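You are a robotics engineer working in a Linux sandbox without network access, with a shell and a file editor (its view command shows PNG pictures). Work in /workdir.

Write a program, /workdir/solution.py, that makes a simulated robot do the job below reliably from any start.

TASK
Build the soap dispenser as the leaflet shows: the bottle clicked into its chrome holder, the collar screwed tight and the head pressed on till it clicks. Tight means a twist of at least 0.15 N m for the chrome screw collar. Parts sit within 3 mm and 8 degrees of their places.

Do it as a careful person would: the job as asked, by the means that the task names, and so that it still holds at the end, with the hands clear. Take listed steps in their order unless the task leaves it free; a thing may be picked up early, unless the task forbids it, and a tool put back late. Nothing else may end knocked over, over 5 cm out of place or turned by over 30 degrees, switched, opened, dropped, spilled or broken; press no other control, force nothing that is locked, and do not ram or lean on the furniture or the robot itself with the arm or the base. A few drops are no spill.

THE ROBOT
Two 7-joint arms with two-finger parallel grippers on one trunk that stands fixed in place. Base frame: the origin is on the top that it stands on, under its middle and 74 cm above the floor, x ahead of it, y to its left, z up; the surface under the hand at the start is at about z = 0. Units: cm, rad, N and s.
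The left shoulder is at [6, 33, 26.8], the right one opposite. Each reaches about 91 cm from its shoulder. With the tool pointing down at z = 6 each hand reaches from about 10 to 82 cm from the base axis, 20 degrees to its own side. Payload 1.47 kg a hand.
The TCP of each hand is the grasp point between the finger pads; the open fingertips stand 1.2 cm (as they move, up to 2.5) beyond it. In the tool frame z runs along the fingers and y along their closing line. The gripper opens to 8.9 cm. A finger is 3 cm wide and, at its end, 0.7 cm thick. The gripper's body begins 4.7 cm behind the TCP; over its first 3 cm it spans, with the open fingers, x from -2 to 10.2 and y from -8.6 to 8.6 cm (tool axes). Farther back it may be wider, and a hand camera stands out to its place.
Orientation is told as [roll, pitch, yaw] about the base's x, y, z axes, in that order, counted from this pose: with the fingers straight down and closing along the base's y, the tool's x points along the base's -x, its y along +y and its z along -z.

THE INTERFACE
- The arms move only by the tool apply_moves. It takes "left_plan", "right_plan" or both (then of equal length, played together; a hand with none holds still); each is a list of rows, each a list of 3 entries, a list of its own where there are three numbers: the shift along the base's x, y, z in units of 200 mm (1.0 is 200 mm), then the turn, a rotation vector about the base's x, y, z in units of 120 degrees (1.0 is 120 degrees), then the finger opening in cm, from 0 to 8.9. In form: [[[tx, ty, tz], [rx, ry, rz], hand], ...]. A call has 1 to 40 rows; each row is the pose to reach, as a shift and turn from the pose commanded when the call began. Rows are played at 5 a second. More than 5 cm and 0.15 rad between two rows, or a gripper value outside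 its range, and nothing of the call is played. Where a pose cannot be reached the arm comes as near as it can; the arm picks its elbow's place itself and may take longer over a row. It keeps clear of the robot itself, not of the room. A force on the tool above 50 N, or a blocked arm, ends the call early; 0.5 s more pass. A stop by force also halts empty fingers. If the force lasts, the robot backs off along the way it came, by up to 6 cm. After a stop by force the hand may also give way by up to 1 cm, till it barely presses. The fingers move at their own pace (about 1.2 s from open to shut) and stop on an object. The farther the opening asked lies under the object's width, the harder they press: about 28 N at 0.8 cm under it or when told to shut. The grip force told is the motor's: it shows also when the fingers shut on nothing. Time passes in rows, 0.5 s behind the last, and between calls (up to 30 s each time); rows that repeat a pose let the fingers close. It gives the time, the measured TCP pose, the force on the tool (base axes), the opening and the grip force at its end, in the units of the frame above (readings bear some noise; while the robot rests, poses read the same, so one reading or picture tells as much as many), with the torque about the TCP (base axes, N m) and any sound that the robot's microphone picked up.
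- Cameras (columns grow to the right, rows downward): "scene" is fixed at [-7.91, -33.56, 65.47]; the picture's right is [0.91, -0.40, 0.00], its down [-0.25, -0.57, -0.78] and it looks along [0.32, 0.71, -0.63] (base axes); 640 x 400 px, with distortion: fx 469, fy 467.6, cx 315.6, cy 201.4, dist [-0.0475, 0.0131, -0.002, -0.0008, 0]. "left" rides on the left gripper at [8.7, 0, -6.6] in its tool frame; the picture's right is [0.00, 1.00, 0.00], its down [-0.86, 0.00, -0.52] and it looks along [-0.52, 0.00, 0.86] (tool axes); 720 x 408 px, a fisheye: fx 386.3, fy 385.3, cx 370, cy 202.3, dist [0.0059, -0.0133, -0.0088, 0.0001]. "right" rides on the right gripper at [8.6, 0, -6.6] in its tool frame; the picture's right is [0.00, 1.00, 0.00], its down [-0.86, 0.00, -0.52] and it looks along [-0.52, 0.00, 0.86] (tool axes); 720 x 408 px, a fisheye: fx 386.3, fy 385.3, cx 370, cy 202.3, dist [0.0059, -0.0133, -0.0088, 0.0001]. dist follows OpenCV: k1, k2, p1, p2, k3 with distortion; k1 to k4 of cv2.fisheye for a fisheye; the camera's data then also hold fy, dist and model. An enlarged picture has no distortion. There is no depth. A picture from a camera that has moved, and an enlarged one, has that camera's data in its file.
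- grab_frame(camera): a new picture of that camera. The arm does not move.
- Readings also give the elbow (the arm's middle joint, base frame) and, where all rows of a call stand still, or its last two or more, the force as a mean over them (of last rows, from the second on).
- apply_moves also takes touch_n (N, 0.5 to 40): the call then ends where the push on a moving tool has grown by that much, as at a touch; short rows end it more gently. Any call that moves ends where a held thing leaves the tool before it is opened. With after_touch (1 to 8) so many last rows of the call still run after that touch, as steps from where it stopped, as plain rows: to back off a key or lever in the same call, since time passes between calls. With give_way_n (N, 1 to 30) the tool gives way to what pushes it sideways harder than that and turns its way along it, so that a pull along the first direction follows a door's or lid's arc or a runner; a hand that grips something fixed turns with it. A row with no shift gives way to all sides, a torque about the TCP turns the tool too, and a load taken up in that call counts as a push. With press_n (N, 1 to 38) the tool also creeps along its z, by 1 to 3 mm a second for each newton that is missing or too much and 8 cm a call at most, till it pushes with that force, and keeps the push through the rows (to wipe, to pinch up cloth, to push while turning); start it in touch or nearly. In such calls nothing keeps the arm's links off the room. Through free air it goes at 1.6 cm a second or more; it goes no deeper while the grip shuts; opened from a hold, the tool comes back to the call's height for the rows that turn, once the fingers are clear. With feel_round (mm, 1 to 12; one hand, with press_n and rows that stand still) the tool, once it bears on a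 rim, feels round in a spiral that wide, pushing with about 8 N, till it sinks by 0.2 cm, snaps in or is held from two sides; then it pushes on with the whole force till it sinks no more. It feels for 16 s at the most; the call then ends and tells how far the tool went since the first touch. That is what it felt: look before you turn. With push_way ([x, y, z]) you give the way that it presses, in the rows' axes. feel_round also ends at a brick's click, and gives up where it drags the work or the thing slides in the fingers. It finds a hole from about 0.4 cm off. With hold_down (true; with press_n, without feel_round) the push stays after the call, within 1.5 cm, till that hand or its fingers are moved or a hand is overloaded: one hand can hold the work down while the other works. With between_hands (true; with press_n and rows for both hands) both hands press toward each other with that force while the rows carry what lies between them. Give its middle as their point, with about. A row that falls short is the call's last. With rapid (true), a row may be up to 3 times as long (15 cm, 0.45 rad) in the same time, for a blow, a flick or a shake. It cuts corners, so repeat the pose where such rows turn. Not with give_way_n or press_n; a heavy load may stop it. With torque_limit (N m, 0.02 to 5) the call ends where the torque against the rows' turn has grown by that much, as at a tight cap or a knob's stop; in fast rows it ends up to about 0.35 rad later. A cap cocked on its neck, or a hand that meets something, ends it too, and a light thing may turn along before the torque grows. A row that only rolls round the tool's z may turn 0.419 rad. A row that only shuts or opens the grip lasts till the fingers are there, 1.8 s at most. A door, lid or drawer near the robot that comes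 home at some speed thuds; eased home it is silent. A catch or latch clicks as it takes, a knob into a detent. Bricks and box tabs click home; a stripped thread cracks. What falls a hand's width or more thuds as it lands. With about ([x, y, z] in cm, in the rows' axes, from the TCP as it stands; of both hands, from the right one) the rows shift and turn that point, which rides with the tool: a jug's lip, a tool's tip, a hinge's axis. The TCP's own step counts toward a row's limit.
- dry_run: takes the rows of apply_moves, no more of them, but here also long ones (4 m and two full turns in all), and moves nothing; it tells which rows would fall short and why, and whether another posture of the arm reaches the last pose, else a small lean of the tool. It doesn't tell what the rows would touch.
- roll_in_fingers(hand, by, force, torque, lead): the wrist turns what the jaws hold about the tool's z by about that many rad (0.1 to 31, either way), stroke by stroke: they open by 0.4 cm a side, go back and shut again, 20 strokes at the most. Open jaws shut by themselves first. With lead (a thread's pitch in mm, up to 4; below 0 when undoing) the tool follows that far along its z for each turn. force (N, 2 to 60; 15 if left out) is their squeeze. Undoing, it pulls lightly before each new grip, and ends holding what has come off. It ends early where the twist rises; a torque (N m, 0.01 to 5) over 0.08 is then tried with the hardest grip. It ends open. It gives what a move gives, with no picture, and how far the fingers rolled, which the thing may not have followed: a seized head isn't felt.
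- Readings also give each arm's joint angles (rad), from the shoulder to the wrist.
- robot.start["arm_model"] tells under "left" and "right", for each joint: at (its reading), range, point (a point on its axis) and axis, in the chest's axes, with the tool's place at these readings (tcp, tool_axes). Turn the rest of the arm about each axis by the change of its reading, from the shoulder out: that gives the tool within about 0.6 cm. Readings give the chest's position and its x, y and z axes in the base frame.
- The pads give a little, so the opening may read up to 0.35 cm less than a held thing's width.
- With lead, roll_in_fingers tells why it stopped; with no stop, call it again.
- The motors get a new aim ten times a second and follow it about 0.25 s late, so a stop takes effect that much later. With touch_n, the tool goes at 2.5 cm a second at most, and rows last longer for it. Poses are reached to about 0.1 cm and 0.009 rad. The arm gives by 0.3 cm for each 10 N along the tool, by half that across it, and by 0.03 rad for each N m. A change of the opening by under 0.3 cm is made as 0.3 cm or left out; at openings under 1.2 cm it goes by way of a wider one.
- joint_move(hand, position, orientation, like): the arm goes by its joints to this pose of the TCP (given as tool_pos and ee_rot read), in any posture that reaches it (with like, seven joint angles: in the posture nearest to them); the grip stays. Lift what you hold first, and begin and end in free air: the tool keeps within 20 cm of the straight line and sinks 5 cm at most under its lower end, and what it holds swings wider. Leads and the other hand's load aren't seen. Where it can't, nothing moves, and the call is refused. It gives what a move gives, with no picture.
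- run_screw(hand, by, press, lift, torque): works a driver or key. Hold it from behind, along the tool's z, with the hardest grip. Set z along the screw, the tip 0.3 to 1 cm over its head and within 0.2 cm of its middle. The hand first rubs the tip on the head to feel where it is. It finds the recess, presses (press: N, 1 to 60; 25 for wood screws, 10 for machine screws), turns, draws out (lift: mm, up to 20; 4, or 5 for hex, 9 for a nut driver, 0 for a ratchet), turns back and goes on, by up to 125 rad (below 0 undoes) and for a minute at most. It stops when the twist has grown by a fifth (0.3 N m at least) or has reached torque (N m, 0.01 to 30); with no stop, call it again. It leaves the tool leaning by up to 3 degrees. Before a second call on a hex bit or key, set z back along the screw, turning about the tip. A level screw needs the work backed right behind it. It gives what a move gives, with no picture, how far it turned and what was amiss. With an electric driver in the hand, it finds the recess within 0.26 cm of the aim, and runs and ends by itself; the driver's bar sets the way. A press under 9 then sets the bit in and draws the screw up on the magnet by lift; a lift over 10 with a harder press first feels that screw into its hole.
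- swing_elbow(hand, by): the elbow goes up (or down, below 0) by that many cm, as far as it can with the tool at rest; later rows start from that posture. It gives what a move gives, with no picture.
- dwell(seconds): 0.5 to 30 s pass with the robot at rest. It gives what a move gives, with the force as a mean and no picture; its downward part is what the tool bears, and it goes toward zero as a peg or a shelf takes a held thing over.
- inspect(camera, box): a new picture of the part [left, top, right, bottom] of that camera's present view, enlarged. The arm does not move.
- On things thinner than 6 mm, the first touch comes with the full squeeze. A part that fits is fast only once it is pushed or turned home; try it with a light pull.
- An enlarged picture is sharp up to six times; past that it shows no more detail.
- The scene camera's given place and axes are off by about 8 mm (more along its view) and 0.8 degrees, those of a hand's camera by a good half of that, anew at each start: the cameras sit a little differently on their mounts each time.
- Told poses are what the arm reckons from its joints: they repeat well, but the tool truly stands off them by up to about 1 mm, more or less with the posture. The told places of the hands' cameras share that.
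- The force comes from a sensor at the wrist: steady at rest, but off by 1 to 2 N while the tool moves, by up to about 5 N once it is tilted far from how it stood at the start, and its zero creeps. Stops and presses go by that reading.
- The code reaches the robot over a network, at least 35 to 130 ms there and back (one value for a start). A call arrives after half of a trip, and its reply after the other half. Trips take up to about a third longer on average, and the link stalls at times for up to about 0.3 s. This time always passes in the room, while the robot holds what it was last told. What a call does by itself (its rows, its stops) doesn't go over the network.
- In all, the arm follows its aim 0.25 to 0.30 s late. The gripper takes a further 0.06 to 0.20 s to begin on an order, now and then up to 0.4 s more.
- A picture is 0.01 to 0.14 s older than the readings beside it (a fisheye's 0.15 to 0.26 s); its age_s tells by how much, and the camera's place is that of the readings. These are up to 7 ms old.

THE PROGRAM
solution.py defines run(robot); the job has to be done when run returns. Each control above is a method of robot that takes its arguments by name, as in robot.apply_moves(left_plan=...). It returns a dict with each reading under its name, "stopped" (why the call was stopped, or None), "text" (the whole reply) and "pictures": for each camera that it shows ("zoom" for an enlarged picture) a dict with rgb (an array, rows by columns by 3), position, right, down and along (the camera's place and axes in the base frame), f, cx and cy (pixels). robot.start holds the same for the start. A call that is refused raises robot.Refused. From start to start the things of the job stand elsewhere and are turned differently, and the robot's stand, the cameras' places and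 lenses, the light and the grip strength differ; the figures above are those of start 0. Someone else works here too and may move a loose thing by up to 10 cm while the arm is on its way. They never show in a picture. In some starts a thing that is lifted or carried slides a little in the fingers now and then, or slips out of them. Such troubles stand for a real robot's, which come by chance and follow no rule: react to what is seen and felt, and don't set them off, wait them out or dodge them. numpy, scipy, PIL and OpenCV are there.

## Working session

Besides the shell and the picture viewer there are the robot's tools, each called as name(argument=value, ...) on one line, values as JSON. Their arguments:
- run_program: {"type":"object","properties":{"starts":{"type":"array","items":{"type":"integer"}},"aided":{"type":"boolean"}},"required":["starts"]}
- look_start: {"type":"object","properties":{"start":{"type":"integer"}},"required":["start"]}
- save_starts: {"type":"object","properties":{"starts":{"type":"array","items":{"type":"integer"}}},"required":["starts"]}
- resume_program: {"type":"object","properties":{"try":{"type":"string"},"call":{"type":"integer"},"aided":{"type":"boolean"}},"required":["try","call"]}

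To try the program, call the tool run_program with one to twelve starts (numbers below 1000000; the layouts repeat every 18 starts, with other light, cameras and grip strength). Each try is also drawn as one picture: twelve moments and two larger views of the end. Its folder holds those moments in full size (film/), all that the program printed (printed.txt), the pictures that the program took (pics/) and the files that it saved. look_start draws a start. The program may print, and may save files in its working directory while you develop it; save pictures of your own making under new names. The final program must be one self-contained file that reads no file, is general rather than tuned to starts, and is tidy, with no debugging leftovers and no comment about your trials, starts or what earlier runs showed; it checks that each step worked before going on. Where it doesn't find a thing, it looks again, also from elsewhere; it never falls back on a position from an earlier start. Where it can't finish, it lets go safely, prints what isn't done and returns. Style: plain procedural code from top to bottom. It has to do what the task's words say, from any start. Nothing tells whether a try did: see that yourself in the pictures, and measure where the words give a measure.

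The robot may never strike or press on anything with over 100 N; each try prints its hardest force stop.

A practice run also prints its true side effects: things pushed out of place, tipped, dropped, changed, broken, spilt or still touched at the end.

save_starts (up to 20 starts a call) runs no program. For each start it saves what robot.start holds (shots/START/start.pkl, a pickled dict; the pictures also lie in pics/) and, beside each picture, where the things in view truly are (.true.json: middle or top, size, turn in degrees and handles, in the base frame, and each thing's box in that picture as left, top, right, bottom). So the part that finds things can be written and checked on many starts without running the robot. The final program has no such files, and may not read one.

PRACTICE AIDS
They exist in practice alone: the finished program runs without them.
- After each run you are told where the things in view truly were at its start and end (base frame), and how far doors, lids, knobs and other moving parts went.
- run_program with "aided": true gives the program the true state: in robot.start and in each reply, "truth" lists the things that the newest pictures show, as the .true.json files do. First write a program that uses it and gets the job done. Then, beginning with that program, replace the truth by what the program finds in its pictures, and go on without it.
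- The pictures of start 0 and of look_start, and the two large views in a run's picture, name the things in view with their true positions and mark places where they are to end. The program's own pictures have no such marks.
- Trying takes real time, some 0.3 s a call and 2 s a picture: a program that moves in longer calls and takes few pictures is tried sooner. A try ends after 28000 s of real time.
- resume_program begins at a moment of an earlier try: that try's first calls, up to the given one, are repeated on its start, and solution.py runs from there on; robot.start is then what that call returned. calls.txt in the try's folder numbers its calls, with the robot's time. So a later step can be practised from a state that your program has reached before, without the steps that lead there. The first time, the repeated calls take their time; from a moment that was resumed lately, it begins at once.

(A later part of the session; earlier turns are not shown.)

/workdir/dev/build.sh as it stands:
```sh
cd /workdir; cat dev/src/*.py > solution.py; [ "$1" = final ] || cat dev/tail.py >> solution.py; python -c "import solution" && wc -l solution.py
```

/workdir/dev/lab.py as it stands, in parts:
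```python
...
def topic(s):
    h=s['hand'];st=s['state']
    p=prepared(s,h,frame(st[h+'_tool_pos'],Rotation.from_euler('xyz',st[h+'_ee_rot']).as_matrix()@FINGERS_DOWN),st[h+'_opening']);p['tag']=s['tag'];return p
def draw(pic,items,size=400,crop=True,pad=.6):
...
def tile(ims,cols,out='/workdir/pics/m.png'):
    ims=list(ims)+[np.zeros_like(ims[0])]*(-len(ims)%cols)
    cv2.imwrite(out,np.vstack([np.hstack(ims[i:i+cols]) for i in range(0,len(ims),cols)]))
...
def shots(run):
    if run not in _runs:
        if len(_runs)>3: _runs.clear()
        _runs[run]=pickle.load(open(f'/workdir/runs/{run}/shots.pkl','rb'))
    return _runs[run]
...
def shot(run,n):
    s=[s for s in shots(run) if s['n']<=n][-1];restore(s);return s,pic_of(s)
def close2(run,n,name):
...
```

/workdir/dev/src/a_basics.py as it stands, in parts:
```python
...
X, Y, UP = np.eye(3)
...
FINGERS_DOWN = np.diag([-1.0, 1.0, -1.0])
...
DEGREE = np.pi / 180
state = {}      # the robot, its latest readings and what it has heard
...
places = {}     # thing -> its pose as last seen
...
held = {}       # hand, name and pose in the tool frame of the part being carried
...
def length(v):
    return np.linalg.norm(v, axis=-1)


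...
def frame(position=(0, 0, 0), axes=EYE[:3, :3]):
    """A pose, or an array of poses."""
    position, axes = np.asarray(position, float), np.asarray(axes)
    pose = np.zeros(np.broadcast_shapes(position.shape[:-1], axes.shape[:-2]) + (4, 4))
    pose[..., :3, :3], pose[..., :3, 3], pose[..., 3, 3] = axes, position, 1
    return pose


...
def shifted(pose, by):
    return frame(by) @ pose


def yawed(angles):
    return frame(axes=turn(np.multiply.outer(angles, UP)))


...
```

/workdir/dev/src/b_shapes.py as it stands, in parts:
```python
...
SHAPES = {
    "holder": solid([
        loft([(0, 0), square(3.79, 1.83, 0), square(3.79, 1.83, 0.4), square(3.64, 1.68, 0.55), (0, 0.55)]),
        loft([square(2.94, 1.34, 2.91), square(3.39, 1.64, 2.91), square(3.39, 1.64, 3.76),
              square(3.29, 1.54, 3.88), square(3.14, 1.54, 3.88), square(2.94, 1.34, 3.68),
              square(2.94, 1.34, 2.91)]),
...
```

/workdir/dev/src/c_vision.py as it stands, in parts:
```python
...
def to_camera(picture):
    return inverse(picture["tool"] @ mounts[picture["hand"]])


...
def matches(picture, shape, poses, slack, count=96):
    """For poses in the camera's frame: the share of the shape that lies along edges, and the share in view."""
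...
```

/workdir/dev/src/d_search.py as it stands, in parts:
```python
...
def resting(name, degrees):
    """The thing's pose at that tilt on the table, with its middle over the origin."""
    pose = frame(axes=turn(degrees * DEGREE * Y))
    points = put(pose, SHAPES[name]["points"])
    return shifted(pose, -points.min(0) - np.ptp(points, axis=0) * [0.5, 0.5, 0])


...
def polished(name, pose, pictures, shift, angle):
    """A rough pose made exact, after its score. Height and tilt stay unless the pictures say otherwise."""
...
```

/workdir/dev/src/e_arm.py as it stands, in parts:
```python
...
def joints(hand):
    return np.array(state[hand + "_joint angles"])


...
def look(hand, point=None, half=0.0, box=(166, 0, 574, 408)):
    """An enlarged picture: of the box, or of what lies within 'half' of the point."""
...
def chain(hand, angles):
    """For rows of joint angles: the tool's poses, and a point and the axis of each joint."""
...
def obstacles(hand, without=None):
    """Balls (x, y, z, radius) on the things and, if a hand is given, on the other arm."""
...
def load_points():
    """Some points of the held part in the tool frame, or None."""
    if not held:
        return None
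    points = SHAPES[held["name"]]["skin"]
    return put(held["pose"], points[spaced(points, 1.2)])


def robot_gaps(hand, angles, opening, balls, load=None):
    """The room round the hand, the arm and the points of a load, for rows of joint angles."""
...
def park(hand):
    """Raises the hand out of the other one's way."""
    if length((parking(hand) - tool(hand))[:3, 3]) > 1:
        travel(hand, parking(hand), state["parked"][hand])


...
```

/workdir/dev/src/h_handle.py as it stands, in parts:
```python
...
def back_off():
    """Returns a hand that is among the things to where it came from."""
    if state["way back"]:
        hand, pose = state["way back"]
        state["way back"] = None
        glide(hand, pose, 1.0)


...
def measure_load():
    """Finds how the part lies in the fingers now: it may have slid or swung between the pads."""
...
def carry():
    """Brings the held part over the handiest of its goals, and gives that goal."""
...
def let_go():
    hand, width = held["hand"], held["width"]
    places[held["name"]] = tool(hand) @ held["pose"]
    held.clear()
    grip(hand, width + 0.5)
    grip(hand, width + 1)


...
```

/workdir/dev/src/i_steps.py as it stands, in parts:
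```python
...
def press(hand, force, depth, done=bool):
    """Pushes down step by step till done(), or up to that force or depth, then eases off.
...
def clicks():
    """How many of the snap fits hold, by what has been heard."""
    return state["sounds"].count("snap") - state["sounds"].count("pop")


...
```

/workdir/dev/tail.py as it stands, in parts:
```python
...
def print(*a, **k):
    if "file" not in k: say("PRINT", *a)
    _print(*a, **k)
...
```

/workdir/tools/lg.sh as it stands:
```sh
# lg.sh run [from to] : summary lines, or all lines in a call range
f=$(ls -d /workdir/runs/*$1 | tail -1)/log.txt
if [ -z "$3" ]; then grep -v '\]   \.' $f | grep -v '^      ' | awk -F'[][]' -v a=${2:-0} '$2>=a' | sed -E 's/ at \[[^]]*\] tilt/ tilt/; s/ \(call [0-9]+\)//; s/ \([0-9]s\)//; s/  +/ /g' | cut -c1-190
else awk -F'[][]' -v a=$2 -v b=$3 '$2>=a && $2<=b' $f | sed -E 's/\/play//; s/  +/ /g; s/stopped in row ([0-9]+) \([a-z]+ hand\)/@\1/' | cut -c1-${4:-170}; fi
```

View /workdir/pics/m.png

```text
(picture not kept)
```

```bash
cd /workdir; bash tools/lg.sh 034_start7 978 990 130 | grep '\. '; bash tools/lg.sh 034_start9 850 868 130 | grep 'press '; cat > /tmp/c.py <<'E'
hand=held["hand"]
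press(hand,30,1.1,lambda:clicks()>1)
measure_load()
let_go();back_off()
look(hand)
return True
E
python tools/res.py 034_start12 644 /tmp/c.py
```

```text
[978] . press_on/move r [19.95, 10.92, 22.45] F [0.0, -0.5, 0.7] Mz -0.01 o 0.0 21.6 {'touch_n': 3} @8: TOUCH as 
[979] . press_on/press r [19.94, 10.92, 22.44] F [-0.1, -0.9, 3.3] Mz -0.01 o 0.0 22.1 
[980] . press_on/press r [19.95, 10.9, 22.43] F [0.2, -0.7, 5.2] Mz -0.01 o 0.0 21.7 
[981] . press_on/press r [19.97, 10.98, 22.38] F [0.6, -0.8, 7.7] Mz -0.02 o 0.0 22.3 
[982] . press_on/press r [19.97, 10.94, 22.16] F [-0.2, -0.9, 8.1] Mz 0.0 o 0.0 22.1 
[983] . press_on/press r [19.94, 10.99, 22.14] F [0.2, -0.1, 11.0] Mz -0.02 o 0.0 22.7 
[984] . press_on/press r [19.94, 10.91, 22.11] F [-0.8, -0.5, 12.2] Mz 0.0 o 0.0 22.3 
[985] . press_on/press r [19.95, 10.96, 22.06] F [0.1, -0.6, 15.0] Mz -0.01 o 0.0 22.2 
[986] . press_on/press r [19.97, 11.03, 22.0] F [0.1, -0.1, 16.0] Mz -0.01 o 0.0 22.0 
[987] . press_on/press r [19.96, 10.94, 21.96] F [0.0, -0.6, 18.6] Mz -0.01 o 0.0 22.0 
[988] . press_on/press r [19.94, 10.93, 21.55] F [-0.3, -0.7, 15.6] Mz 0.0 o 0.0 22.0 HEARD snap
[989] . press_on/press r [19.92, 10.83, 21.6] F [0.0, -0.4, 1.5] Mz -0.01 o 0.0 21.0 
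[990] . glide/move r [19.87, 10.77, 26.57] F [0.2, -0.6, 0.5] Mz -0.02 o 0.0 21.0 
[856] . press_on/press l [24.84, 25.86, 22.61] F [0.2, -0.4, 2.7] Mz 0.01 o 0.0 21.9 
[857] . press_on/press l [24.91, 25.82, 22.51] F [0.0, -0.3, 5.3] Mz 0.0 o 0.0 22.2 
[858] . press_on/press l [24.85, 25.76, 22.37] F [0.3, -0.1, 6.0] Mz 0.0 o 0.0 22.3 
[859] . press_on/press l [24.91, 25.85, 22.22] F [0.2, -0.3, 6.5] Mz 0.0 o 0.0 21.9 
[860] . press_on/press l [24.88, 25.78, 22.17] F [0.1, -0.5, 8.8] Mz 0.0 o 0.0 22.3 
[861] . press_on/press l [24.94, 25.82, 22.12] F [-0.3, -1.1, 11.4] Mz 0.0 o 0.0 22.3 
[862] . press_on/press l [24.88, 25.78, 22.05] F [0.7, -0.4, 14.0] Mz 0.0 o 0.0 21.5 
[863] . press_on/press l [24.96, 25.78, 21.98] F [-0.4, -1.2, 15.8] Mz 0.0 o 0.0 21.7 
[864] . press_on/press l [24.9, 25.81, 21.95] F [0.6, -0.8, 17.5] Mz 0.0 o 0.0 21.9 
[865] . press_on/press l [24.79, 25.83, 21.54] F [0.4, -0.6, 14.7] Mz 0.01 o 0.0 21.8 HEARD snap
[866] . press_on/press l [24.78, 25.87, 21.59] F [0.5, -0.5, 1.4] Mz -0.01 o 0.0 22.2 
1768 solution.py
state of call 634 ['run', 'run', 'build_in', 'put_in', 'measure_load', 'load_picture'] ['bottle', 'seal', 'chamber', 'ball', 'spring', 'piston', 'collar'] head
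```

resume_program(try="034_start12", call=644, aided=true)

```text
start 12: the program ran to its end; ended at 774 s after 19 calls; force stops 0; side effects: none; picture: runs/035_start12/film.png
truly, at the start (base frame, cm): blue neck seal middle [9.8, 18.1, 0.5], turned -52.0 degrees; white pump chamber middle [31.2, -23.3, 1.0], turned -23.0 degrees; steel valve ball middle [16.2, -25.0, 2.5], turned -92.0 degrees; steel pump spring middle [19.8, -8.8, 1.8], turned 120.0 degrees; green pump piston middle [20.8, -27.9, 4.2], turned -92.0 degrees; frosted square bottle middle [14.8, 6.4, 2.9], turned 70.0 degrees; chrome screw collar middle [28.1, 12.8, 1.7], turned 114.0 degrees; chrome pump head middle [10.6, -8.5, 1.4], turned 130.0 degrees; leaflet middle [53.9, -19.0, 13.3], turned -84.0 degrees; pump parts board middle [18.4, -32.1, 4.4], turned -92.0 degrees; wash bag middle [38.4, -61.8, 6.3], turned 6.0 degrees
truly, at the end (base frame, cm): white pump chamber middle [20.0, -9.0, 7.0], turned -69.0 degrees; steel pump spring middle [20.1, -9.0, 9.8], turned 98.0 degrees; green pump piston middle [20.0, -8.9, 14.0], turned -83.0 degrees; frosted square bottle middle [20.0, -9.0, 6.2], turned -4.0 degrees; chrome screw collar middle [20.0, -9.0, 12.0], turned 107.0 degrees; chrome pump head middle [18.3, -9.0, 18.2], turned -91.0 degrees; pump parts board middle [18.4, -32.1, 4.4], turned -92.0 degrees; leaflet middle [53.9, -19.0, 13.3], turned -84.0 degrees; wash bag middle [38.4, -61.8, 6.3], turned 6.0 degrees
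```

```bash
cd /workdir; bash tools/lg.sh 035_start12 640 700 190
```

```text
[645] . begin/press l [20.18, -8.91, 21.31] F [-0.9, 0.8, 2.8] Mz 0.0 o 3.08 21.5 
[646] . begin/press l [20.23, -8.94, 21.28] F [-1.2, -0.3, 3.8] Mz 0.01 o 3.08 21.7 
[647] . begin/press l [20.24, -8.95, 21.23] F [-0.4, -0.2, 6.4] Mz 0.01 o 3.08 21.4 
[648] . begin/press l [20.2, -8.94, 21.21] F [0.0, 0.2, 9.5] Mz 0.01 o 3.08 21.7 
[649] . begin/press l [20.17, -8.95, 21.21] F [-0.3, 0.4, 11.1] Mz 0.01 o 3.08 21.9 
[650] . begin/press l [20.18, -8.94, 21.18] F [-1.0, 0.6, 14.0] Mz 0.01 o 3.08 21.8 
[651] . begin/press l [20.19, -8.8, 20.88] F [-0.9, -1.2, 12.8] Mz 0.01 o 3.08 22.2 
[652] . begin/press l [20.17, -8.93, 20.88] F [-1.2, 1.5, 16.2] Mz 0.0 o 3.08 21.6 
[653] . begin/press l [20.17, -8.96, 20.86] F [-0.5, 0.0, 18.5] Mz -0.01 o 3.08 21.7 
[654] . begin/press l [20.21, -9.03, 20.77] F [-0.9, -1.2, 19.6] Mz 0.0 o 3.08 21.8 
[655] . begin/press l [20.19, -8.95, 20.56] F [-0.1, -2.8, 18.2] Mz 0.0 o 3.04 20.9 
[656] . begin/press l [20.23, -8.97, 20.31] F [0.6, -5.1, 16.7] Mz -0.01 o 3.04 16.9 
[657] . begin/press l [20.21, -9.0, 20.13] F [1.1, -3.7, 16.9] Mz -0.01 o 2.99 16.2 
[658] . begin/press l [20.24, -9.12, 20.11] F [-0.1, -2.8, -1.2] Mz 0.01 o 2.99 15.9 
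[659] measure_load scores [-0.01 0.12] in tool [-0.56 0. 2.41] head at [18.06 -9.24 17.7 ] tilt 0.1 | TRUE [18.3, -9.0, 18.2] tilt 12 yaw -91.0 (call 659) err [-0.24 -0.24 -0.5 ] (0s)
[660] . let_go/grip l [20.21, -8.95, 20.1] F [-0.6, -0.1, 0.0] Mz 0.01 o 3.56 0.1 
[661] . let_go/grip l [20.21, -8.95, 20.1] F [-0.7, 0.0, -0.1] Mz 0.01 o 4.07 0.0 
[662] . glide/move l [20.36, -9.01, 25.46] F [-0.4, 0.1, -0.4] Mz -0.01 o 4.07 0.1 
[663] Traceback (most recent call last):
[663] END cpu 2 real 1013
```

```bash
cd /workdir; bash tools/lg.sh 034_start5 30 60 200 | head -30; echo; bash tools/lg.sh 034_start3 | grep -v -e close_in -e note_load | cut -c1-170 | sed -n 8,32p
```

```text
 leaflet at [53.48 13.67 13.25] tilt 0.0 | TRUE [53.3, 13.8, 13.3] tilt 0 yaw -85.0 (call 16) err [ 0.18 -0.13 -0.05]
 seal at [37.06 13.59 0.45] tilt 0.0 | TRUE [37.1, 13.6, 0.5] tilt 0 yaw -9.0 (call 29) err [-0.04 -0.01 -0.05]
 bottle at [31.74 21.08 2.89] tilt 90.0 | TRUE [29.2, 21.5, 2.9] tilt 90 yaw 145.0 (call 29) err [ 2.54 -0.42 -0.01]
[30] . park_both/park/travel r [25.96, -45.04, 45.02] F [-0.4, 0.1, 0.0] Mz 0.0 o 8.88 0.1 
[31] . dry right hand would fall short: row 1 (row 1: joint 7 at its end (1 is at the shoulder); short by 12.0 cm and 0.436 rad; another posture of the arm reaches the last pose)
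[32] . dry right hand would fall short: row 1 (row 1: joint 7 at its end (1 is at the shoulder); short by 12.1 cm and 0.454 rad; another posture of the arm reaches the last pose)
[34] . dry right hand would fall short: row 1 (row 1: joint 7 at its end (1 is at the shoulder); short by 11.8 cm and 0.436 rad; another posture of the arm reaches the last pose)
[35] . dry right hand would fall short: row 1 (row 1: joint 7 at its end (1 is at the shoulder); short by 11.7 cm and 0.436 rad; another posture of the arm reaches the last pose)
[41] . dry right hand would fall short: row 1 (row 1: joint 7 at its end (1 is at the shoulder); short by 12.6 cm and 0.454 rad; another posture of the arm reaches the last pose)
[42] . dry right hand would fall short: row 1 (row 1: joint 7 at its end (1 is at the shoulder); short by 11.4 cm and 0.436 rad; another posture of the arm reaches the last pose)
[45] plan_grasp bottle goalz 0.6 right pitch -50 width 5.8 merit 1.46 at [33. 20.89 3.9 ] way [0. 0. 8.] (3s)
[46] . close_in/grip r [26.0, -45.01, 45.01] F [-0.4, 0.1, 0.0] Mz 0.0 o 6.76 0.0 
[47] . pick_up/close_in/travel r [32.0, -16.68, 41.97] F [-0.6, -0.1, 0.0] Mz -0.04 o 6.76 0.0 
[48] . pick_up/close_in/travel r [32.97, 20.94, 30.0] F [-0.3, -0.1, -0.1] Mz -0.04 o 6.76 0.1 
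[49] . pick_up/close_in/travel r [33.03, 20.85, 11.89] F [-0.1, 0.3, -0.1] Mz 0.01 o 6.76 0.2 
[52] . glide/move r [37.0, 20.84, 11.93] F [-0.5, -0.1, 0.0] Mz -0.05 o 6.76 0.0 
[53] find_near score 0.35 bottle at [29.38 21.44 2.89] tilt 90.0 | TRUE [29.2, 21.5, 2.9] tilt 90 yaw 145.0 (call 53) err [ 0.18 -0.06 -0.01] (1s)
[53] close_in bottle False last score [0.35] (2s)
[53] PRINT Trying again: the right arm has no clear way
[53] PRINT Trying again: the right arm has no clear way
[53] PRINT Trying again: the right arm has no clear way
[53] PRINT Trying again: the right arm has no clear way
[53] PRINT Trying again: the right arm has no clear way
[53] PRINT Trying again: the right arm has no clear way
[53] PRINT Not done: bottle, seal, chamber, ball, spring, piston, collar, head
[53] END cpu 42 real 206

[78] measure_load scores [0.51 0.52] in tool [0.53 0. 1.41] bottle tilt 0.2 | TRUE [20.1, -19.0, 13.5] tilt 1 yaw 0.0 err [-0.03 -0.11 0.05]
[81] lower bottle True bottom [ 19.93 -19.13 0.68]
[92] see_on_dispenser score [0.47] bottle tilt 0.7 | TRUE [20.0, -19.0, 6.3] tilt 0 yaw 0.0 err [-0.04 0.03 -0. ]
[106] press_on top 11.89 sounds ['snap']
[106] build_in ===== bottle DONE t=161.1 real=286 sounds ['snap'] (44s)
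[117] plan_grasp seal goalz 11.8 right pitch 0 width 3.8 merit 1.96 at [32.95 -8.42 2.8 ] way [0. 0. 8.]
[123] find_near score 0.55 seal tilt 0.0 | TRUE [33.0, -8.3, 0.5] tilt 0 yaw -1.0 err [-0.12 -0.16 -0.05]
[133] measure_load scores [0.35 0.35] in tool [-0.08 -0. 2.36] seal tilt 0.6 | TRUE [33.0, -8.4, 8.5] tilt 1 yaw 0.0 err [-0.2 -0.1 0. ]
[139] aim score [0.34] spot [ 20.1 -19.5 0. ] holder tilt 0.0
[141] measure_load scores [0.33 0.34] in tool [-0.08 -0. 2.36] seal tilt 0.2 | TRUE [20.1, -18.8, 16.3] tilt 0 yaw 0.0 err [-0.12 -0.28 0.05]
[144] lower seal True bottom [ 20.12 -19.49 11.99]
[155] see_on_dispenser score [0.53] seal tilt 7.6 | TRUE [20.1, -19.1, 12.1] tilt 10 yaw 0.0 err [-0.07 0.04 -0.12]
[171] press_on top 12.21 sounds ['snap']
[171] build_in ===== seal DONE t=228.4 real=368 sounds ['snap']
[182] plan_grasp chamber goalz 6.2 right pitch 50 width 2.22 merit 0.80 at [ 26.53 -13.37 3.69] way [0. 0. 8.]
[188] find_near score 0.54 chamber tilt 83.0 | TRUE [23.4, -11.7, 0.9] tilt 83 yaw 47.0 err [-0.03 0.08 0.15]
[198] measure_load scores [0.53 0.53] in tool [-1.3 0.01 4.1 ] chamber tilt 83.4 | TRUE [23.4, -11.6, 8.9] tilt 83 yaw 48.0 err [ 0.11 -0.11 0.04]
[200] MOVED spring [19.7, -2.8, 1.3] -> [19.7, -2.3, 1.3] since call 198
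[200] PRINT Trying again: stopped (right hand): the held thing left the tool; the commanded pose is now the measured one
[200] PRINT Trying again: the chamber has slipped out of the fingers
[216] survey 
[217] plan_grasp chamber goalz 6.2 NONE
[222] find_near score 0.48 chamber tilt 80.8 | TRUE [18.0, -4.3, 0.9] tilt 83 yaw 95.0 err [ 0.05 0.05 -0.54]
[223] plan_grasp chamber goalz 6.2 NONE
[223] plan_grasp chamber goalz 0.4 NONE
```

```bash
cd /workdir; bash tools/lg.sh 034_start15 | grep -v -e close_in -e REFUSED| cut -c1-175 | sed -n 3,36p; echo; bash tools/lg.sh 034_start7 | sed -n '/piston DONE/,/collar DONE/p' | grep -v -e close_in -e REFUSED -e find_near| cut -c1-175
```

```text
[30] survey 
[55] plan_grasp bottle goalz 0.6 NONE
[60] find_near score 0.30 bottle tilt 90.0 | TRUE [14.6, -10.1, 2.9] tilt 90 yaw -178.0 err [ 2.42 1.26 -0.01]
[70] plan_grasp bottle goalz 0.6 right pitch 60 width 5.8 merit 1.61 at [18.25 -8.17 3.89] way [0. 0. 8.]
[76] find_near score 0.35 bottle tilt 90.0 | TRUE [14.6, -10.1, 2.9] tilt 90 yaw -178.0 err [-0.01 0.02 -0.01]
[101] plan_grasp bottle goalz 0.6 NONE
[110] plan_grasp bottle goalz 2.9 left pitch 90 width 5.8 merit 2.21 at [16.97 -8.81 3.86] way [0. 0. 8.]
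[117] PRINT Trying again: the bottle is not where it was seen
[133] survey 
[143] plan_grasp bottle goalz 0.6 right pitch 60 width 5.8 merit 1.60 at [17.87 -8.12 3.89] way [0. 0. 8.]
[149] find_near score 0.26 bottle tilt 90.0 | TRUE [14.6, -10.1, 2.9] tilt 90 yaw -178.0 err [ 2.41 1.38 -0.01]
[156] note_load in tool [-0.69 0.01 1.52] bottle tilt 89.9 | TRUE [14.6, -10.1, 2.9] tilt 90 yaw -63.0 err [ 2.43 1.39 -0.03]
[159] measure_load scores [0.49 0.49] in tool [-0.69 0.01 1.52] bottle tilt 89.9 | TRUE [14.6, -10.0, 11.0] tilt 90 yaw 114.0 err [ 2.5 1.3 -0.01]
[171] aim score [0.48] spot [ 29.9 -18.98 0. ] holder tilt 0.0
[173] measure_load scores [0.43 0.44] in tool [-0.69 0.01 1.52] bottle tilt 0.2 | TRUE [30.0, -18.9, 10.8] tilt 180 yaw 90.0 err [ 0.02 -0.04 2.79]
[232] lower bottle False bottom [ 29.88 -19.04 3.36]
[237] aim score [0.48] spot [ 29.93 -19.02 0. ] holder tilt 0.0
[239] measure_load scores [0.4 0.43] in tool [-0.7 0. 1.52] bottle tilt 0.2 | TRUE [30.0, -19.0, 10.8] tilt 180 yaw 90.0 err [-0.02 -0.03 2.8 ]
[295] lower bottle False bottom [ 29.88 -18.96 3.33]
[300] aim score [0.48] spot [ 29.94 -19.09 0. ] holder tilt 0.0
[302] measure_load scores [0.42 0.45] in tool [-0.7 -0. 1.52] bottle tilt 0.1 | TRUE [29.9, -18.9, 10.8] tilt 180 yaw 90.0 err [ 0.01 -0.02 2.82]
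[358] lower bottle False bottom [ 30. -18.97 3.33]
[363] aim score [0.46] spot [ 29.9 -19.04 0. ] holder tilt 0.0
[365] measure_load scores [0.45 0.44] in tool [-0.7 -0. 1.52] bottle tilt 0.2 | TRUE [29.9, -19.1, 10.7] tilt 180 yaw 90.0 err [ 0.04 -0.06 2.86]
[418] lower bottle False bottom [ 30.14 -19.01 3.31]
[419] PRINT Trying again: the bottle does not go in
[421] measure_load scores [0.43 0.43] in tool [-0.7 -0. 1.52] bottle tilt 0.4 | TRUE [29.9, -19.0, 10.8] tilt 180 yaw 91.0 err [ 0.03 -0.06 2.73]
[425] measure_load scores [0.44 0.43] in tool [-0.7 -0. 1.52] bottle tilt 89.7 | TRUE [19.9, -56.2, 10.2] tilt 90 yaw 126.0 err [ 0.02 -2.79 0.01]
[441] plan_grasp bottle goalz 0.5 right pitch 60 width 5.8 merit 1.62 at [ 20.02 -60.43 3.9 ] way [0. 0. 8.]
[446] find_near score 0.34 bottle tilt 90.0 | TRUE [20.0, -56.2, 2.9] tilt 90 yaw 180.0 err [ 0.05 0.32 -0.01]
[456] plan_grasp bottle goalz 0.5 right pitch -40 width 5.8 merit 1.49 at [ 20.04 -54.47 3.78] way [-0.05 6.13 5.14]
[463] PRINT Trying again: the right arm has no clear way
[474] plan_grasp bottle goalz 0.5 right pitch -40 width 5.8 merit 1.49 at [ 20.04 -54.47 3.78] way [-0.05 6.13 5.14]
[481] PRINT Trying again: the right arm has no clear way

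[376] build_in ===== piston DONE t=468.7 real=688 sounds ['snap'] (15s)
[433] plan_grasp collar goalz 11.1 right pitch 10 width 4.55 merit 1.76 at [15.71 22.03 2.96] way [0. 0. 8.] (18s)
[447] note_load in tool [-0.21 0. 1.21] collar tilt 0.0 | TRUE [15.8, 22.0, 1.7] tilt 0 yaw 84.0 err [-0.03 0. 0.01]
[450] measure_load scores [0.51 0.51] in tool [-0.21 0. 1.21] collar tilt 0.3 | TRUE [15.9, 22.0, 9.8] tilt 0 yaw 84.0 err [-0.04 -0.06 -0.06]
[456] aim score [0.3] spot [20.1 10.8 0. ] chamber tilt 0.0 | TRUE [20.0, 10.9, 7.1] tilt 0 yaw 119.0 err [ 0.1 -0.1 -0.08]
[458] measure_load scores [0.04 0.06] in tool [-0.21 0. 1.21] collar tilt 0.1 | TRUE [20.1, 10.8, 23.0] tilt 35 yaw 14.0 err [-0.16 0.2 0.13]
[513] lower collar False bottom [20.15 10.5 15.09]
[518] aim score [0.3] spot [19.99 10.86 0. ] chamber tilt 0.0 | TRUE [20.0, 10.9, 7.1] tilt 0 yaw 118.0 err [-0.01 -0.04 -0.02]
[520] measure_load scores [0.01 0.05] in tool [-0.2 -0.01 1.22] collar tilt 0.2 | TRUE [20.3, 10.6, 22.9] tilt 34 yaw 14.0 err [-0.2 0.24 0.1 ]
[572] lower collar False bottom [19.94 11.12 14.6 ]
[577] aim score [0.3] spot [20.02 10.92 0. ] chamber tilt 0.0 | TRUE [20.0, 11.0, 7.1] tilt 0 yaw 119.0 err [ 0.02 -0.08 0.02]
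[579] measure_load scores [0.02 0.08] in tool [-0.1 -0.02 1.32] collar tilt 0.1 | TRUE [20.1, 10.7, 23.0] tilt 33 yaw 14.0 err [-0.18 0.3 0.06]
[631] lower collar False bottom [19.97 10.73 14.4 ]
[636] aim score [0.32] spot [20.07 10.78 0. ] chamber tilt 0.0 | TRUE [20.0, 10.9, 7.1] tilt 0 yaw 115.0 err [ 0.07 -0.12 -0.03]
[638] measure_load scores [0.07 0.07] in tool [-0.1 -0.02 1.32] collar tilt 0.2 | TRUE [20.2, 10.7, 23.1] tilt 31 yaw 13.0 err [-0.18 0.29 -0.01]
[686] lower collar False bottom [20.08 11.07 14.44]
[687] PRINT Trying again: the collar does not go in
[689] measure_load scores [0.05 0.08] in tool [-0. -0.02 1.3 ] collar tilt 0.6 | TRUE [20.3, 10.5, 23.1] tilt 30 yaw 13.0 err [-0.28 0.4 0. ]
[692] measure_load scores [0.08 0.08] in tool [-0. -0.02 1.3 ] collar tilt 0.1 | TRUE [33.8, -3.5, 12.1] tilt 31 yaw -47.0 err [0.2 0.42 0.04]
[707] plan_grasp collar goalz 11.1 right pitch 0 width 4.55 merit 2.13 at [34.02 -2.98 3.06] way [0. 0. 8.]
[722] plan_grasp collar goalz 11.1 right pitch 0 width 4.55 merit 1.86 at [35.39 -1.2 2.84] way [0. 0. 8.]
[734] note_load in tool [0.09 0. 1.16] collar tilt 0.4 | TRUE [35.4, -1.2, 1.7] tilt 0 yaw -73.0 err [ 0.03 -0.04 0.02]
[737] measure_load scores [0.54 0.54] in tool [0.09 0. 1.16] collar tilt 0.1 | TRUE [35.4, -1.2, 9.6] tilt 1 yaw -73.0 err [ 0.07 -0.03 0.03]
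[744] aim score [0.29] spot [20.02 10.94 0. ] chamber tilt 0.0 | TRUE [20.0, 11.0, 7.1] tilt 0 yaw 114.0 err [ 0.02 -0.06 -0.04]
[746] measure_load scores [0.53 0.53] in tool [0.09 0. 1.16] collar tilt 0.2 | TRUE [19.9, 11.1, 23.1] tilt 1 yaw -58.0 err [0.01 0. 0.06]
[796] lower collar False bottom [19.84 11.15 15.34]
[801] aim score [0.29] spot [19.99 10.9 0. ] chamber tilt 0.0 | TRUE [20.0, 11.0, 7.1] tilt 0 yaw 114.0 err [-0.01 -0.1 -0.04]
[803] measure_load scores [0.54 0.54] in tool [0.09 0. 1.16] collar tilt 0.2 | TRUE [20.0, 11.0, 23.0] tilt 1 yaw -58.0 err [0.06 0. 0.01]
[841] lower collar True bottom [20.2 11.04 11.28]
[850] see_on_dispenser score [0.34] collar tilt 0.3 | TRUE [20.0, 11.0, 12.8] tilt 0 yaw -61.0 err [-0.01 -0.1 -0.03]
[904] see_on_dispenser score [0.3] collar tilt 0.8 | TRUE [20.0, 11.0, 12.1] tilt 0 yaw -76.0 err [-0.03 -0.14 -0.13]
[918] press_on top 12.78 sounds ['snap', 'pop', 'snap']
[918] build_in ===== collar DONE t=1043.5 real=2023 sounds ['snap', 'pop', 'snap'] (13s)
```

```bash
cd /workdir; bash tools/lg.sh 034_start3 195 200 170 | grep -v '\. dry';  bash tools/lg.sh 034_start3 223 | grep -v -e close_in -e note_load | cut -c1-170 | head -16; echo; bash tools/lg.sh 034_start7 451 457 170 | grep -v '\. dry'
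cat > /tmp/v.py <<'E'
exec(open('/workdir/dev/lab.py').read())
s,p=shot('034_start5',53);places['bottle']=shifted(yawed(145*DEGREE)@resting('bottle',90),[29.3,21.5,0])
lc=leg_cost
def leg_cost(hand,start,end,balls,load):
    path = np.linspace(start, end, 6 + int(10 * abs(end - start).max()))
    spots = chain(hand, path)[0][:, :3, 3]
    swerve = length(spots - np.linspace(spots[0], spots[-1], len(path))).max()
    g=robot_gaps(hand, path, state[hand + "_opening"], balls, load)
    print(start.round(1),end.round(1),spots[0].round(),spots[-1].round(),round(swerve),round(spots[:,2].min()),g[[0,g.argmin(),-1]].round(2));return lc(hand,start,end,balls,load)
try: park('right')
except Exception as e: print(repr(e))
E
python /tmp/v.py
```

```text
[195] note_load in tool [-1.3 0.01 4.1 ] chamber at [ 23.44 -11.69 1.04] tilt 82.9 | TRUE [23.4, -11.7, 0.9] tilt 83 yaw 47.0 (call 195) err [0.04 0.01 0.14] (0s)
[196] . pick_up/move r [26.46, -13.29, 7.76] F [-0.2, -0.7, -0.6] Mz -0.07 o 2.11 27.1 {'touch_n': 10} 
[197] . glide/move r [26.53, -13.24, 11.59] F [-0.1, -1.0, -0.1] Mz -0.09 o 2.11 27.4 
[198] measure_load scores [0.53 0.53] in tool [-1.3 0.01 4.1 ] chamber at [ 23.51 -11.71 8.94] tilt 83.4 | TRUE [23.4, -11.6, 8.9] tilt 83 yaw 48.0 (call 198) err [ 0.11 
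[200] MOVED spring [19.7, -2.8, 1.3] -> [19.7, -2.3, 1.3] since call 198
[200] . put_in/carry/travel r [25.54, -16.22, 17.02] F [-0.1, -0.3, 1.2] Mz 0.0 o 1.32 0.0 stopped (right hand): the held thing left the tool; the commanded pose is n HEA
[200] PRINT Trying again: stopped (right hand): the held thing left the tool; the commanded pose is now the measured one
[200] PRINT Trying again: the chamber has slipped out of the fingers
[223] plan_grasp chamber goalz 6.2 NONE
[223] plan_grasp chamber goalz 0.4 NONE
[232] plan_grasp spring goalz 0.0 right pitch 10 width 1.58 merit 1.65 at [19.65 -1.68 3.14] way [1.43 3.28 7.16] (10s)
[238] find_near score 0.55 spring tilt 3.0 | TRUE [19.7, -2.3, 1.3] tilt 0 yaw -56.0 err [ 0.09 -0.16 -0.13]
[248] measure_load scores [0.58 0.58] in tool [-0.99 0.01 1.81] spring tilt 3.1 | TRUE [21.3, 0.9, 8.4] tilt 2 yaw -56.0 err [-0.1 -0.08 -0.12]
[251] measure_load scores [0.56 0.55] in tool [-0.99 0.01 1.81] spring tilt 0.1 | TRUE [32.2, 4.5, 6.2] tilt 2 yaw -86.0 err [-0.18 -0.01 -0.21]
[268] plan_grasp chamber goalz 6.2 right pitch 80 width 2.22 merit 1.16 at [21.27 -4.29 2.98] way [0. 0. 8.]
[274] find_near score 0.62 chamber tilt 83.0 | TRUE [18.0, -4.3, 0.9] tilt 83 yaw 95.0 err [-0.04 -0.05 0.15]
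[284] measure_load scores [0.54 0.54] in tool [-3.09 0. 2.7 ] chamber tilt 83.4 | TRUE [17.9, -4.3, 8.9] tilt 83 yaw 94.0 err [ 0.09 -0.04 0.05]
[292] aim score [0.59] spot [ 19.96 -18.97 0. ] seal tilt 0.0 | TRUE [20.0, -18.9, 11.9] tilt 0 yaw -2.0 err [-0.04 -0.07 -0.05]
[294] measure_load scores [0.56 0.56] in tool [-3.09 0. 2.7 ] chamber tilt 0.2 | TRUE [20.1, -19.4, 21.6] tilt 0 yaw -100.0 err [-0.06 -0.12 0.09]
[297] lower chamber True bottom [ 19.93 -18.96 6.23]
[309] see_on_dispenser score [0.2] chamber tilt 4.1 | TRUE [38.8, -42.8, 1.0] tilt 83 yaw -10.0 err [-18.3 23.32 6.06]
[320] press_on top 12.31 sounds ['snap', 'pop']
[320] build_in ===== chamber DONE t=437.4 real=619 sounds ['snap', 'pop'] (38s)
[338] plan_grasp ball goalz 12.7 left pitch 20 width 1.1 merit 1.60 at [ 17.58 -37.87 4.84] way [2.37 1.37 7.52]

[452] . put_in/carry/travel r [19.91, 10.97, 24.33] F [0.0, -0.4, 0.1] Mz -0.02 o 4.55 27.2 HEARD pop
[455] . glide/move r [21.93, 5.02, 24.37] F [-0.1, -0.5, -0.5] Mz -0.02 o 4.55 27.4 
[456] aim score [0.3] spot [20.1 10.8 0. ] chamber at [20.1 10.8 7.02] tilt 0.0 | TRUE [20.0, 10.9, 7.1] tilt 0 yaw 119.0 (call 456) err [ 0.1 -0.1 -0.08] (0s)
[457] . glide/move r [19.94, 11.0, 24.36] F [0.0, -0.2, -0.4] Mz -0.01 o 4.55 27.0 
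[ 0.8  1.   0.1  0.9  0.5  1.6 -2.2] [-0.3 -0.7 -0.1  2.  -0.1  1.9  0.1] [37. 21. 12.] [ 26. -45.  45.] 21 12 [ 0.66 -1.94  3.  ]
[ 0.8  1.   0.1  0.9  0.5  1.6 -2.2] [-0.3 -0.6 -0.1  2.  -0.1  1.7  0.1] [37. 21. 12.] [ 29. -47.  42.] 20 12 [ 0.66 -2.2   3.  ]
[-0.3 -0.6 -0.1  2.  -0.1  1.7  0.1] [-0.3 -0.7 -0.1  2.  -0.1  1.9  0.1] [ 29. -47.  42.] [ 26. -45.  45.] 0 42 [3. 3. 3.]
[ 0.8  1.   0.1  0.9  0.5  1.6 -2.2] [ 0.8  1.   0.1  0.8  0.5  1.8 -2.1] [37. 21. 12.] [37. 21. 18.] 0 12 [0.66 0.64 0.66]
[ 0.8  1.   0.1  0.8  0.5  1.8 -2.1] [-0.3 -0.7 -0.1  2.  -0.1  1.9  0.1] [37. 21. 18.] [ 26. -45.  45.] 20 18 [ 0.66 -1.68  3.  ]
[ 0.8  1.   0.1  0.9  0.5  1.6 -2.2] [ 0.3 -0.4  0.   1.9  0.2  1.8 -0.9] [37. 21. 12.] [ 32. -17.  42.] 9 12 [0.66 0.08 3.  ]
[ 0.3 -0.4  0.   1.9  0.2  1.8 -0.9] [-0.3 -0.7 -0.1  2.  -0.1  1.9  0.1] [ 32. -17.  42.] [ 26. -45.  45.] 4 42 [3. 3. 3.]
[ 0.8  1.   0.1  0.9  0.5  1.6 -2.2] [ 0.  -0.3  0.   1.9  0.   1.5  0. ] [37. 21. 12.] [ 45. -33.  39.] 11 12 [ 0.66 -1.67  1.96]
[ 0.  -0.3  0.   1.9  0.   1.5  0. ] [-0.3 -0.7 -0.1  2.  -0.1  1.9  0.1] [ 45. -33.  39.] [ 26. -45.  45.] 2 39 [1.96 1.96 3.  ]
[ 0.8  1.   0.1  0.9  0.5  1.6 -2.2] [ 0.3 -0.2  0.   2.   0.2  1.5 -1. ] [37. 21. 12.] [ 40. -17.  30.] 7 12 [ 0.66 -0.43  2.58]
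[ 0.3 -0.2  0.   2.   0.2  1.5 -1. ] [-0.3 -0.7 -0.1  2.  -0.1  1.9  0.1] [ 40. -17.  30.] [ 26. -45.  45.] 5 30 [2.58 2.58 3.  ]
[ 0.8  1.   0.1  0.9  0.5  1.6 -2.2] [-0.4 -0.7 -0.1  2.4 -0.1  1.4  0.1] [37. 21. 12.] [ 29. -47.  30.] 21 12 [ 0.66 -2.07  3.  ]
[-0.4 -0.7 -0.1  2.4 -0.1  1.4  0.1] [-0.3 -0.7 -0.1  2.  -0.1  1.9  0.1] [ 29. -47.  30.] [ 26. -45.  45.] 1 30 [3. 3. 3.]
[ 0.8  1.   0.1  0.9  0.5  1.6 -2.2] [-0.4 -0.7 -0.1  2.8 -0.1  1.1  0.1] [37. 21. 12.] [ 29. -47.  18.] 21 12 [ 0.66 -2.18  2.25]
[-0.4 -0.7 -0.1  2.8 -0.1  1.1  0.1] [-0.3 -0.7 -0.1  2.  -0.1  1.9  0.1] [ 29. -47.  18.] [ 26. -45.  45.] 3 18 [2.25 2.25 3.  ]
[ 0.8  1.   0.1  0.8  0.5  1.8 -2.1] [-0.3 -0.6 -0.1  2.  -0.1  1.7  0.1] [37. 21. 18.] [ 29. -47.  42.] 20 18 [ 0.66 -1.95  3.  ]
[ 0.8  1.   0.1  0.8  0.5  1.8 -2.1] [ 0.3 -0.4  0.   1.9  0.2  1.8 -0.9] [37. 21. 18.] [ 32. -17.  42.] 8 18 [0.66 0.23 3.  ]
[ 0.8  1.   0.1  0.8  0.5  1.8 -2.1] [ 0.  -0.3  0.   1.9  0.   1.5  0. ] [37. 21. 18.] [ 45. -33.  39.] 11 18 [ 0.66 -1.51  1.96]
[ 0.8  1.   0.1  0.8  0.5  1.8 -2.1] [ 0.3 -0.2  0.   2.   0.2  1.5 -1. ] [37. 21. 18.] [ 40. -17.  30.] 7 18 [ 0.66 -0.35  2.58]
[ 0.8  1.   0.1  0.8  0.5  1.8 -2.1] [-0.4 -0.7 -0.1  2.4 -0.1  1.4  0.1] [37. 21. 18.] [ 29. -47.  30.] 20 18 [ 0.66 -1.93  3.  ]
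[ 0.8  1.   0.1  0.8  0.5  1.8 -2.1] [-0.4 -0.7 -0.1  2.8 -0.1  1.1  0.1] [37. 21. 18.] [ 29. -47.  18.] 21 18 [ 0.66 -2.17  2.25]
RuntimeError('the right arm has no clear way')
```

```bash
cd /workdir; bash tools/lg.sh 034_start3 295 305 170 | grep -v '\. dry'
cat > /tmp/v.py <<'E'
exec(open('/workdir/dev/lab.py').read())
in_reach=lambda *a,**k:True
class R:
    class Refused(Exception): pass
for run,n,spot in (('034_start3',198,[25.54,-16.22,17.02]),('034_start7',450,[20,11,24])):
    s,p=shot(run,n);state['robot']=R;measure_load=lambda:None
    def call(c,hand,like,**k):
        path=np.linspace(joints(hand),like,100);g=robot_gaps(hand,path,state[hand+'_opening'],obstacles(hand),load_points());sp=chain(hand,path)[0][:,:3,3]
        print(path[0].round(2),path[-1].round(2),'min gap',g.min().round(2),'at',sp[g.argmin()].round(1),'dist to stop',length(sp-spot).min().round(2));state[hand+'_joint angles']=like
        return dict(stopped=None)
    carry()
print([s['state']['right_joint angles'] for s in shots('034_start7') if s['n']==453])
E
python /tmp/v.py
```

```text
[295] . lower/move r [21.48, -20.49, 22.74] F [0.2, -0.5, 0.1] Mz -0.03 o 2.21 27.0 {'touch_n': 4} 
[296] . lower/move r [21.5, -20.5, 21.67] F [-0.3, -1.0, -0.1] Mz -0.12 o 2.21 27.0 {'touch_n': 4} 
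[297] . lower/move r [21.44, -20.48, 15.23] F [0.0, -0.7, 0.0] Mz -0.07 o 2.21 27.0 {'touch_n': 2.5} 
[297] lower chamber True bottom [ 19.93 -18.96 6.23] (0s)
[298] . let_go/grip r [21.44, -20.48, 15.23] F [0.1, -0.6, 0.0] Mz -0.05 o 2.71 0.1 
[299] . let_go/grip r [21.44, -20.48, 15.22] F [0.0, -0.6, 0.1] Mz -0.06 o 3.2 0.0 
[300] . put_in/grip r [21.44, -20.48, 15.22] F [0.1, -0.6, 0.0] Mz -0.05 o 4.59 0.0 
[301] . glide/move r [21.47, -20.49, 25.22] F [0.3, -0.4, -0.3] Mz -0.02 o 4.59 0.1 
[302] . go/park/travel r [26.02, -44.97, 45.01] F [0.1, -0.7, 0.5] Mz 0.0 o 4.59 0.1 HEARD thud, thud
[303] . go/grip l [26.02, 45.0, 45.03] F [0.2, -0.1, 0.1] Mz 0.01 o 1.95 0.1 
[304] . go/go_to_any/travel l [32.06, 16.69, 41.99] F [0.3, 0.1, 0.1] Mz 0.01 o 1.95 0.0 
[305] . go/go_to_any/travel l [20.07, -19.48, 22.43] F [0.6, -0.1, 0.2] Mz 0.02 o 1.95 0.0 
[ 0.39 -0.08  0.06  2.51  0.44  1.23  0.95] [ 0.09 -0.41 -0.03  2.48  0.45  1.82 -2.61] min gap 1.7 at [ 26.6 -13.2  11.6] dist to stop 0.12
[ 1.24  0.48  0.12  1.73  0.11  1.02 -2.12] [ 1.18 -0.12  0.03  2.16  0.16  1.   -0.96] min gap 0.64 at [17.2 19.8 14.7] dist to stop 0.34
[[1.236, -0.117, -0.028, 2.157, 0.155, 0.997, -0.963]]
```

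```bash
cd /workdir; grep '^\[200\]   ' runs/034_start3/log.txt | cut -c150-; cat > /tmp/v.py <<'E'
exec(open('/workdir/dev/lab.py').read())
ims=[]
T=[s for s in shots('034_start15') if s['n']>76][0]['places']['bottle']
for n in (60,76,117,149):
    s,P=close2('034_start15',n,'bottle')
    F=T@frame(8.6*UP,FINGERS_DOWN)
    print(n,[round(polished('bottle',t,P,.3,.05)[0],2) for t in (T,F)],[[np.round(matches(p,SHAPES['bottle'],to_camera(p)@t[None],.08),2).ravel() for p in P] for t in (T,)])
    for p in P: ims.append(draw(p,[(SHAPES['bottle'],T)],400,pad=.56))
tile(ims,4)
E
python /tmp/v.py
```

```text
 commanded pose is n HEARD pop, thud
60 [np.float64(0.33), np.float64(0.32)] [[array([0.25, 1.  ]), array([0.37, 1.  ])]]
76 [np.float64(0.38), np.float64(0.25)] [[array([0.48, 1.  ]), array([0.39, 1.  ])]]
117 [np.float64(0.29), np.float64(0.22)] [[array([0.3, 1. ]), array([0.35, 1.  ])]]
149 [np.float64(0.37), np.float64(0.26)] [[array([0.46, 1.  ]), array([0.41, 1.  ])]]
```

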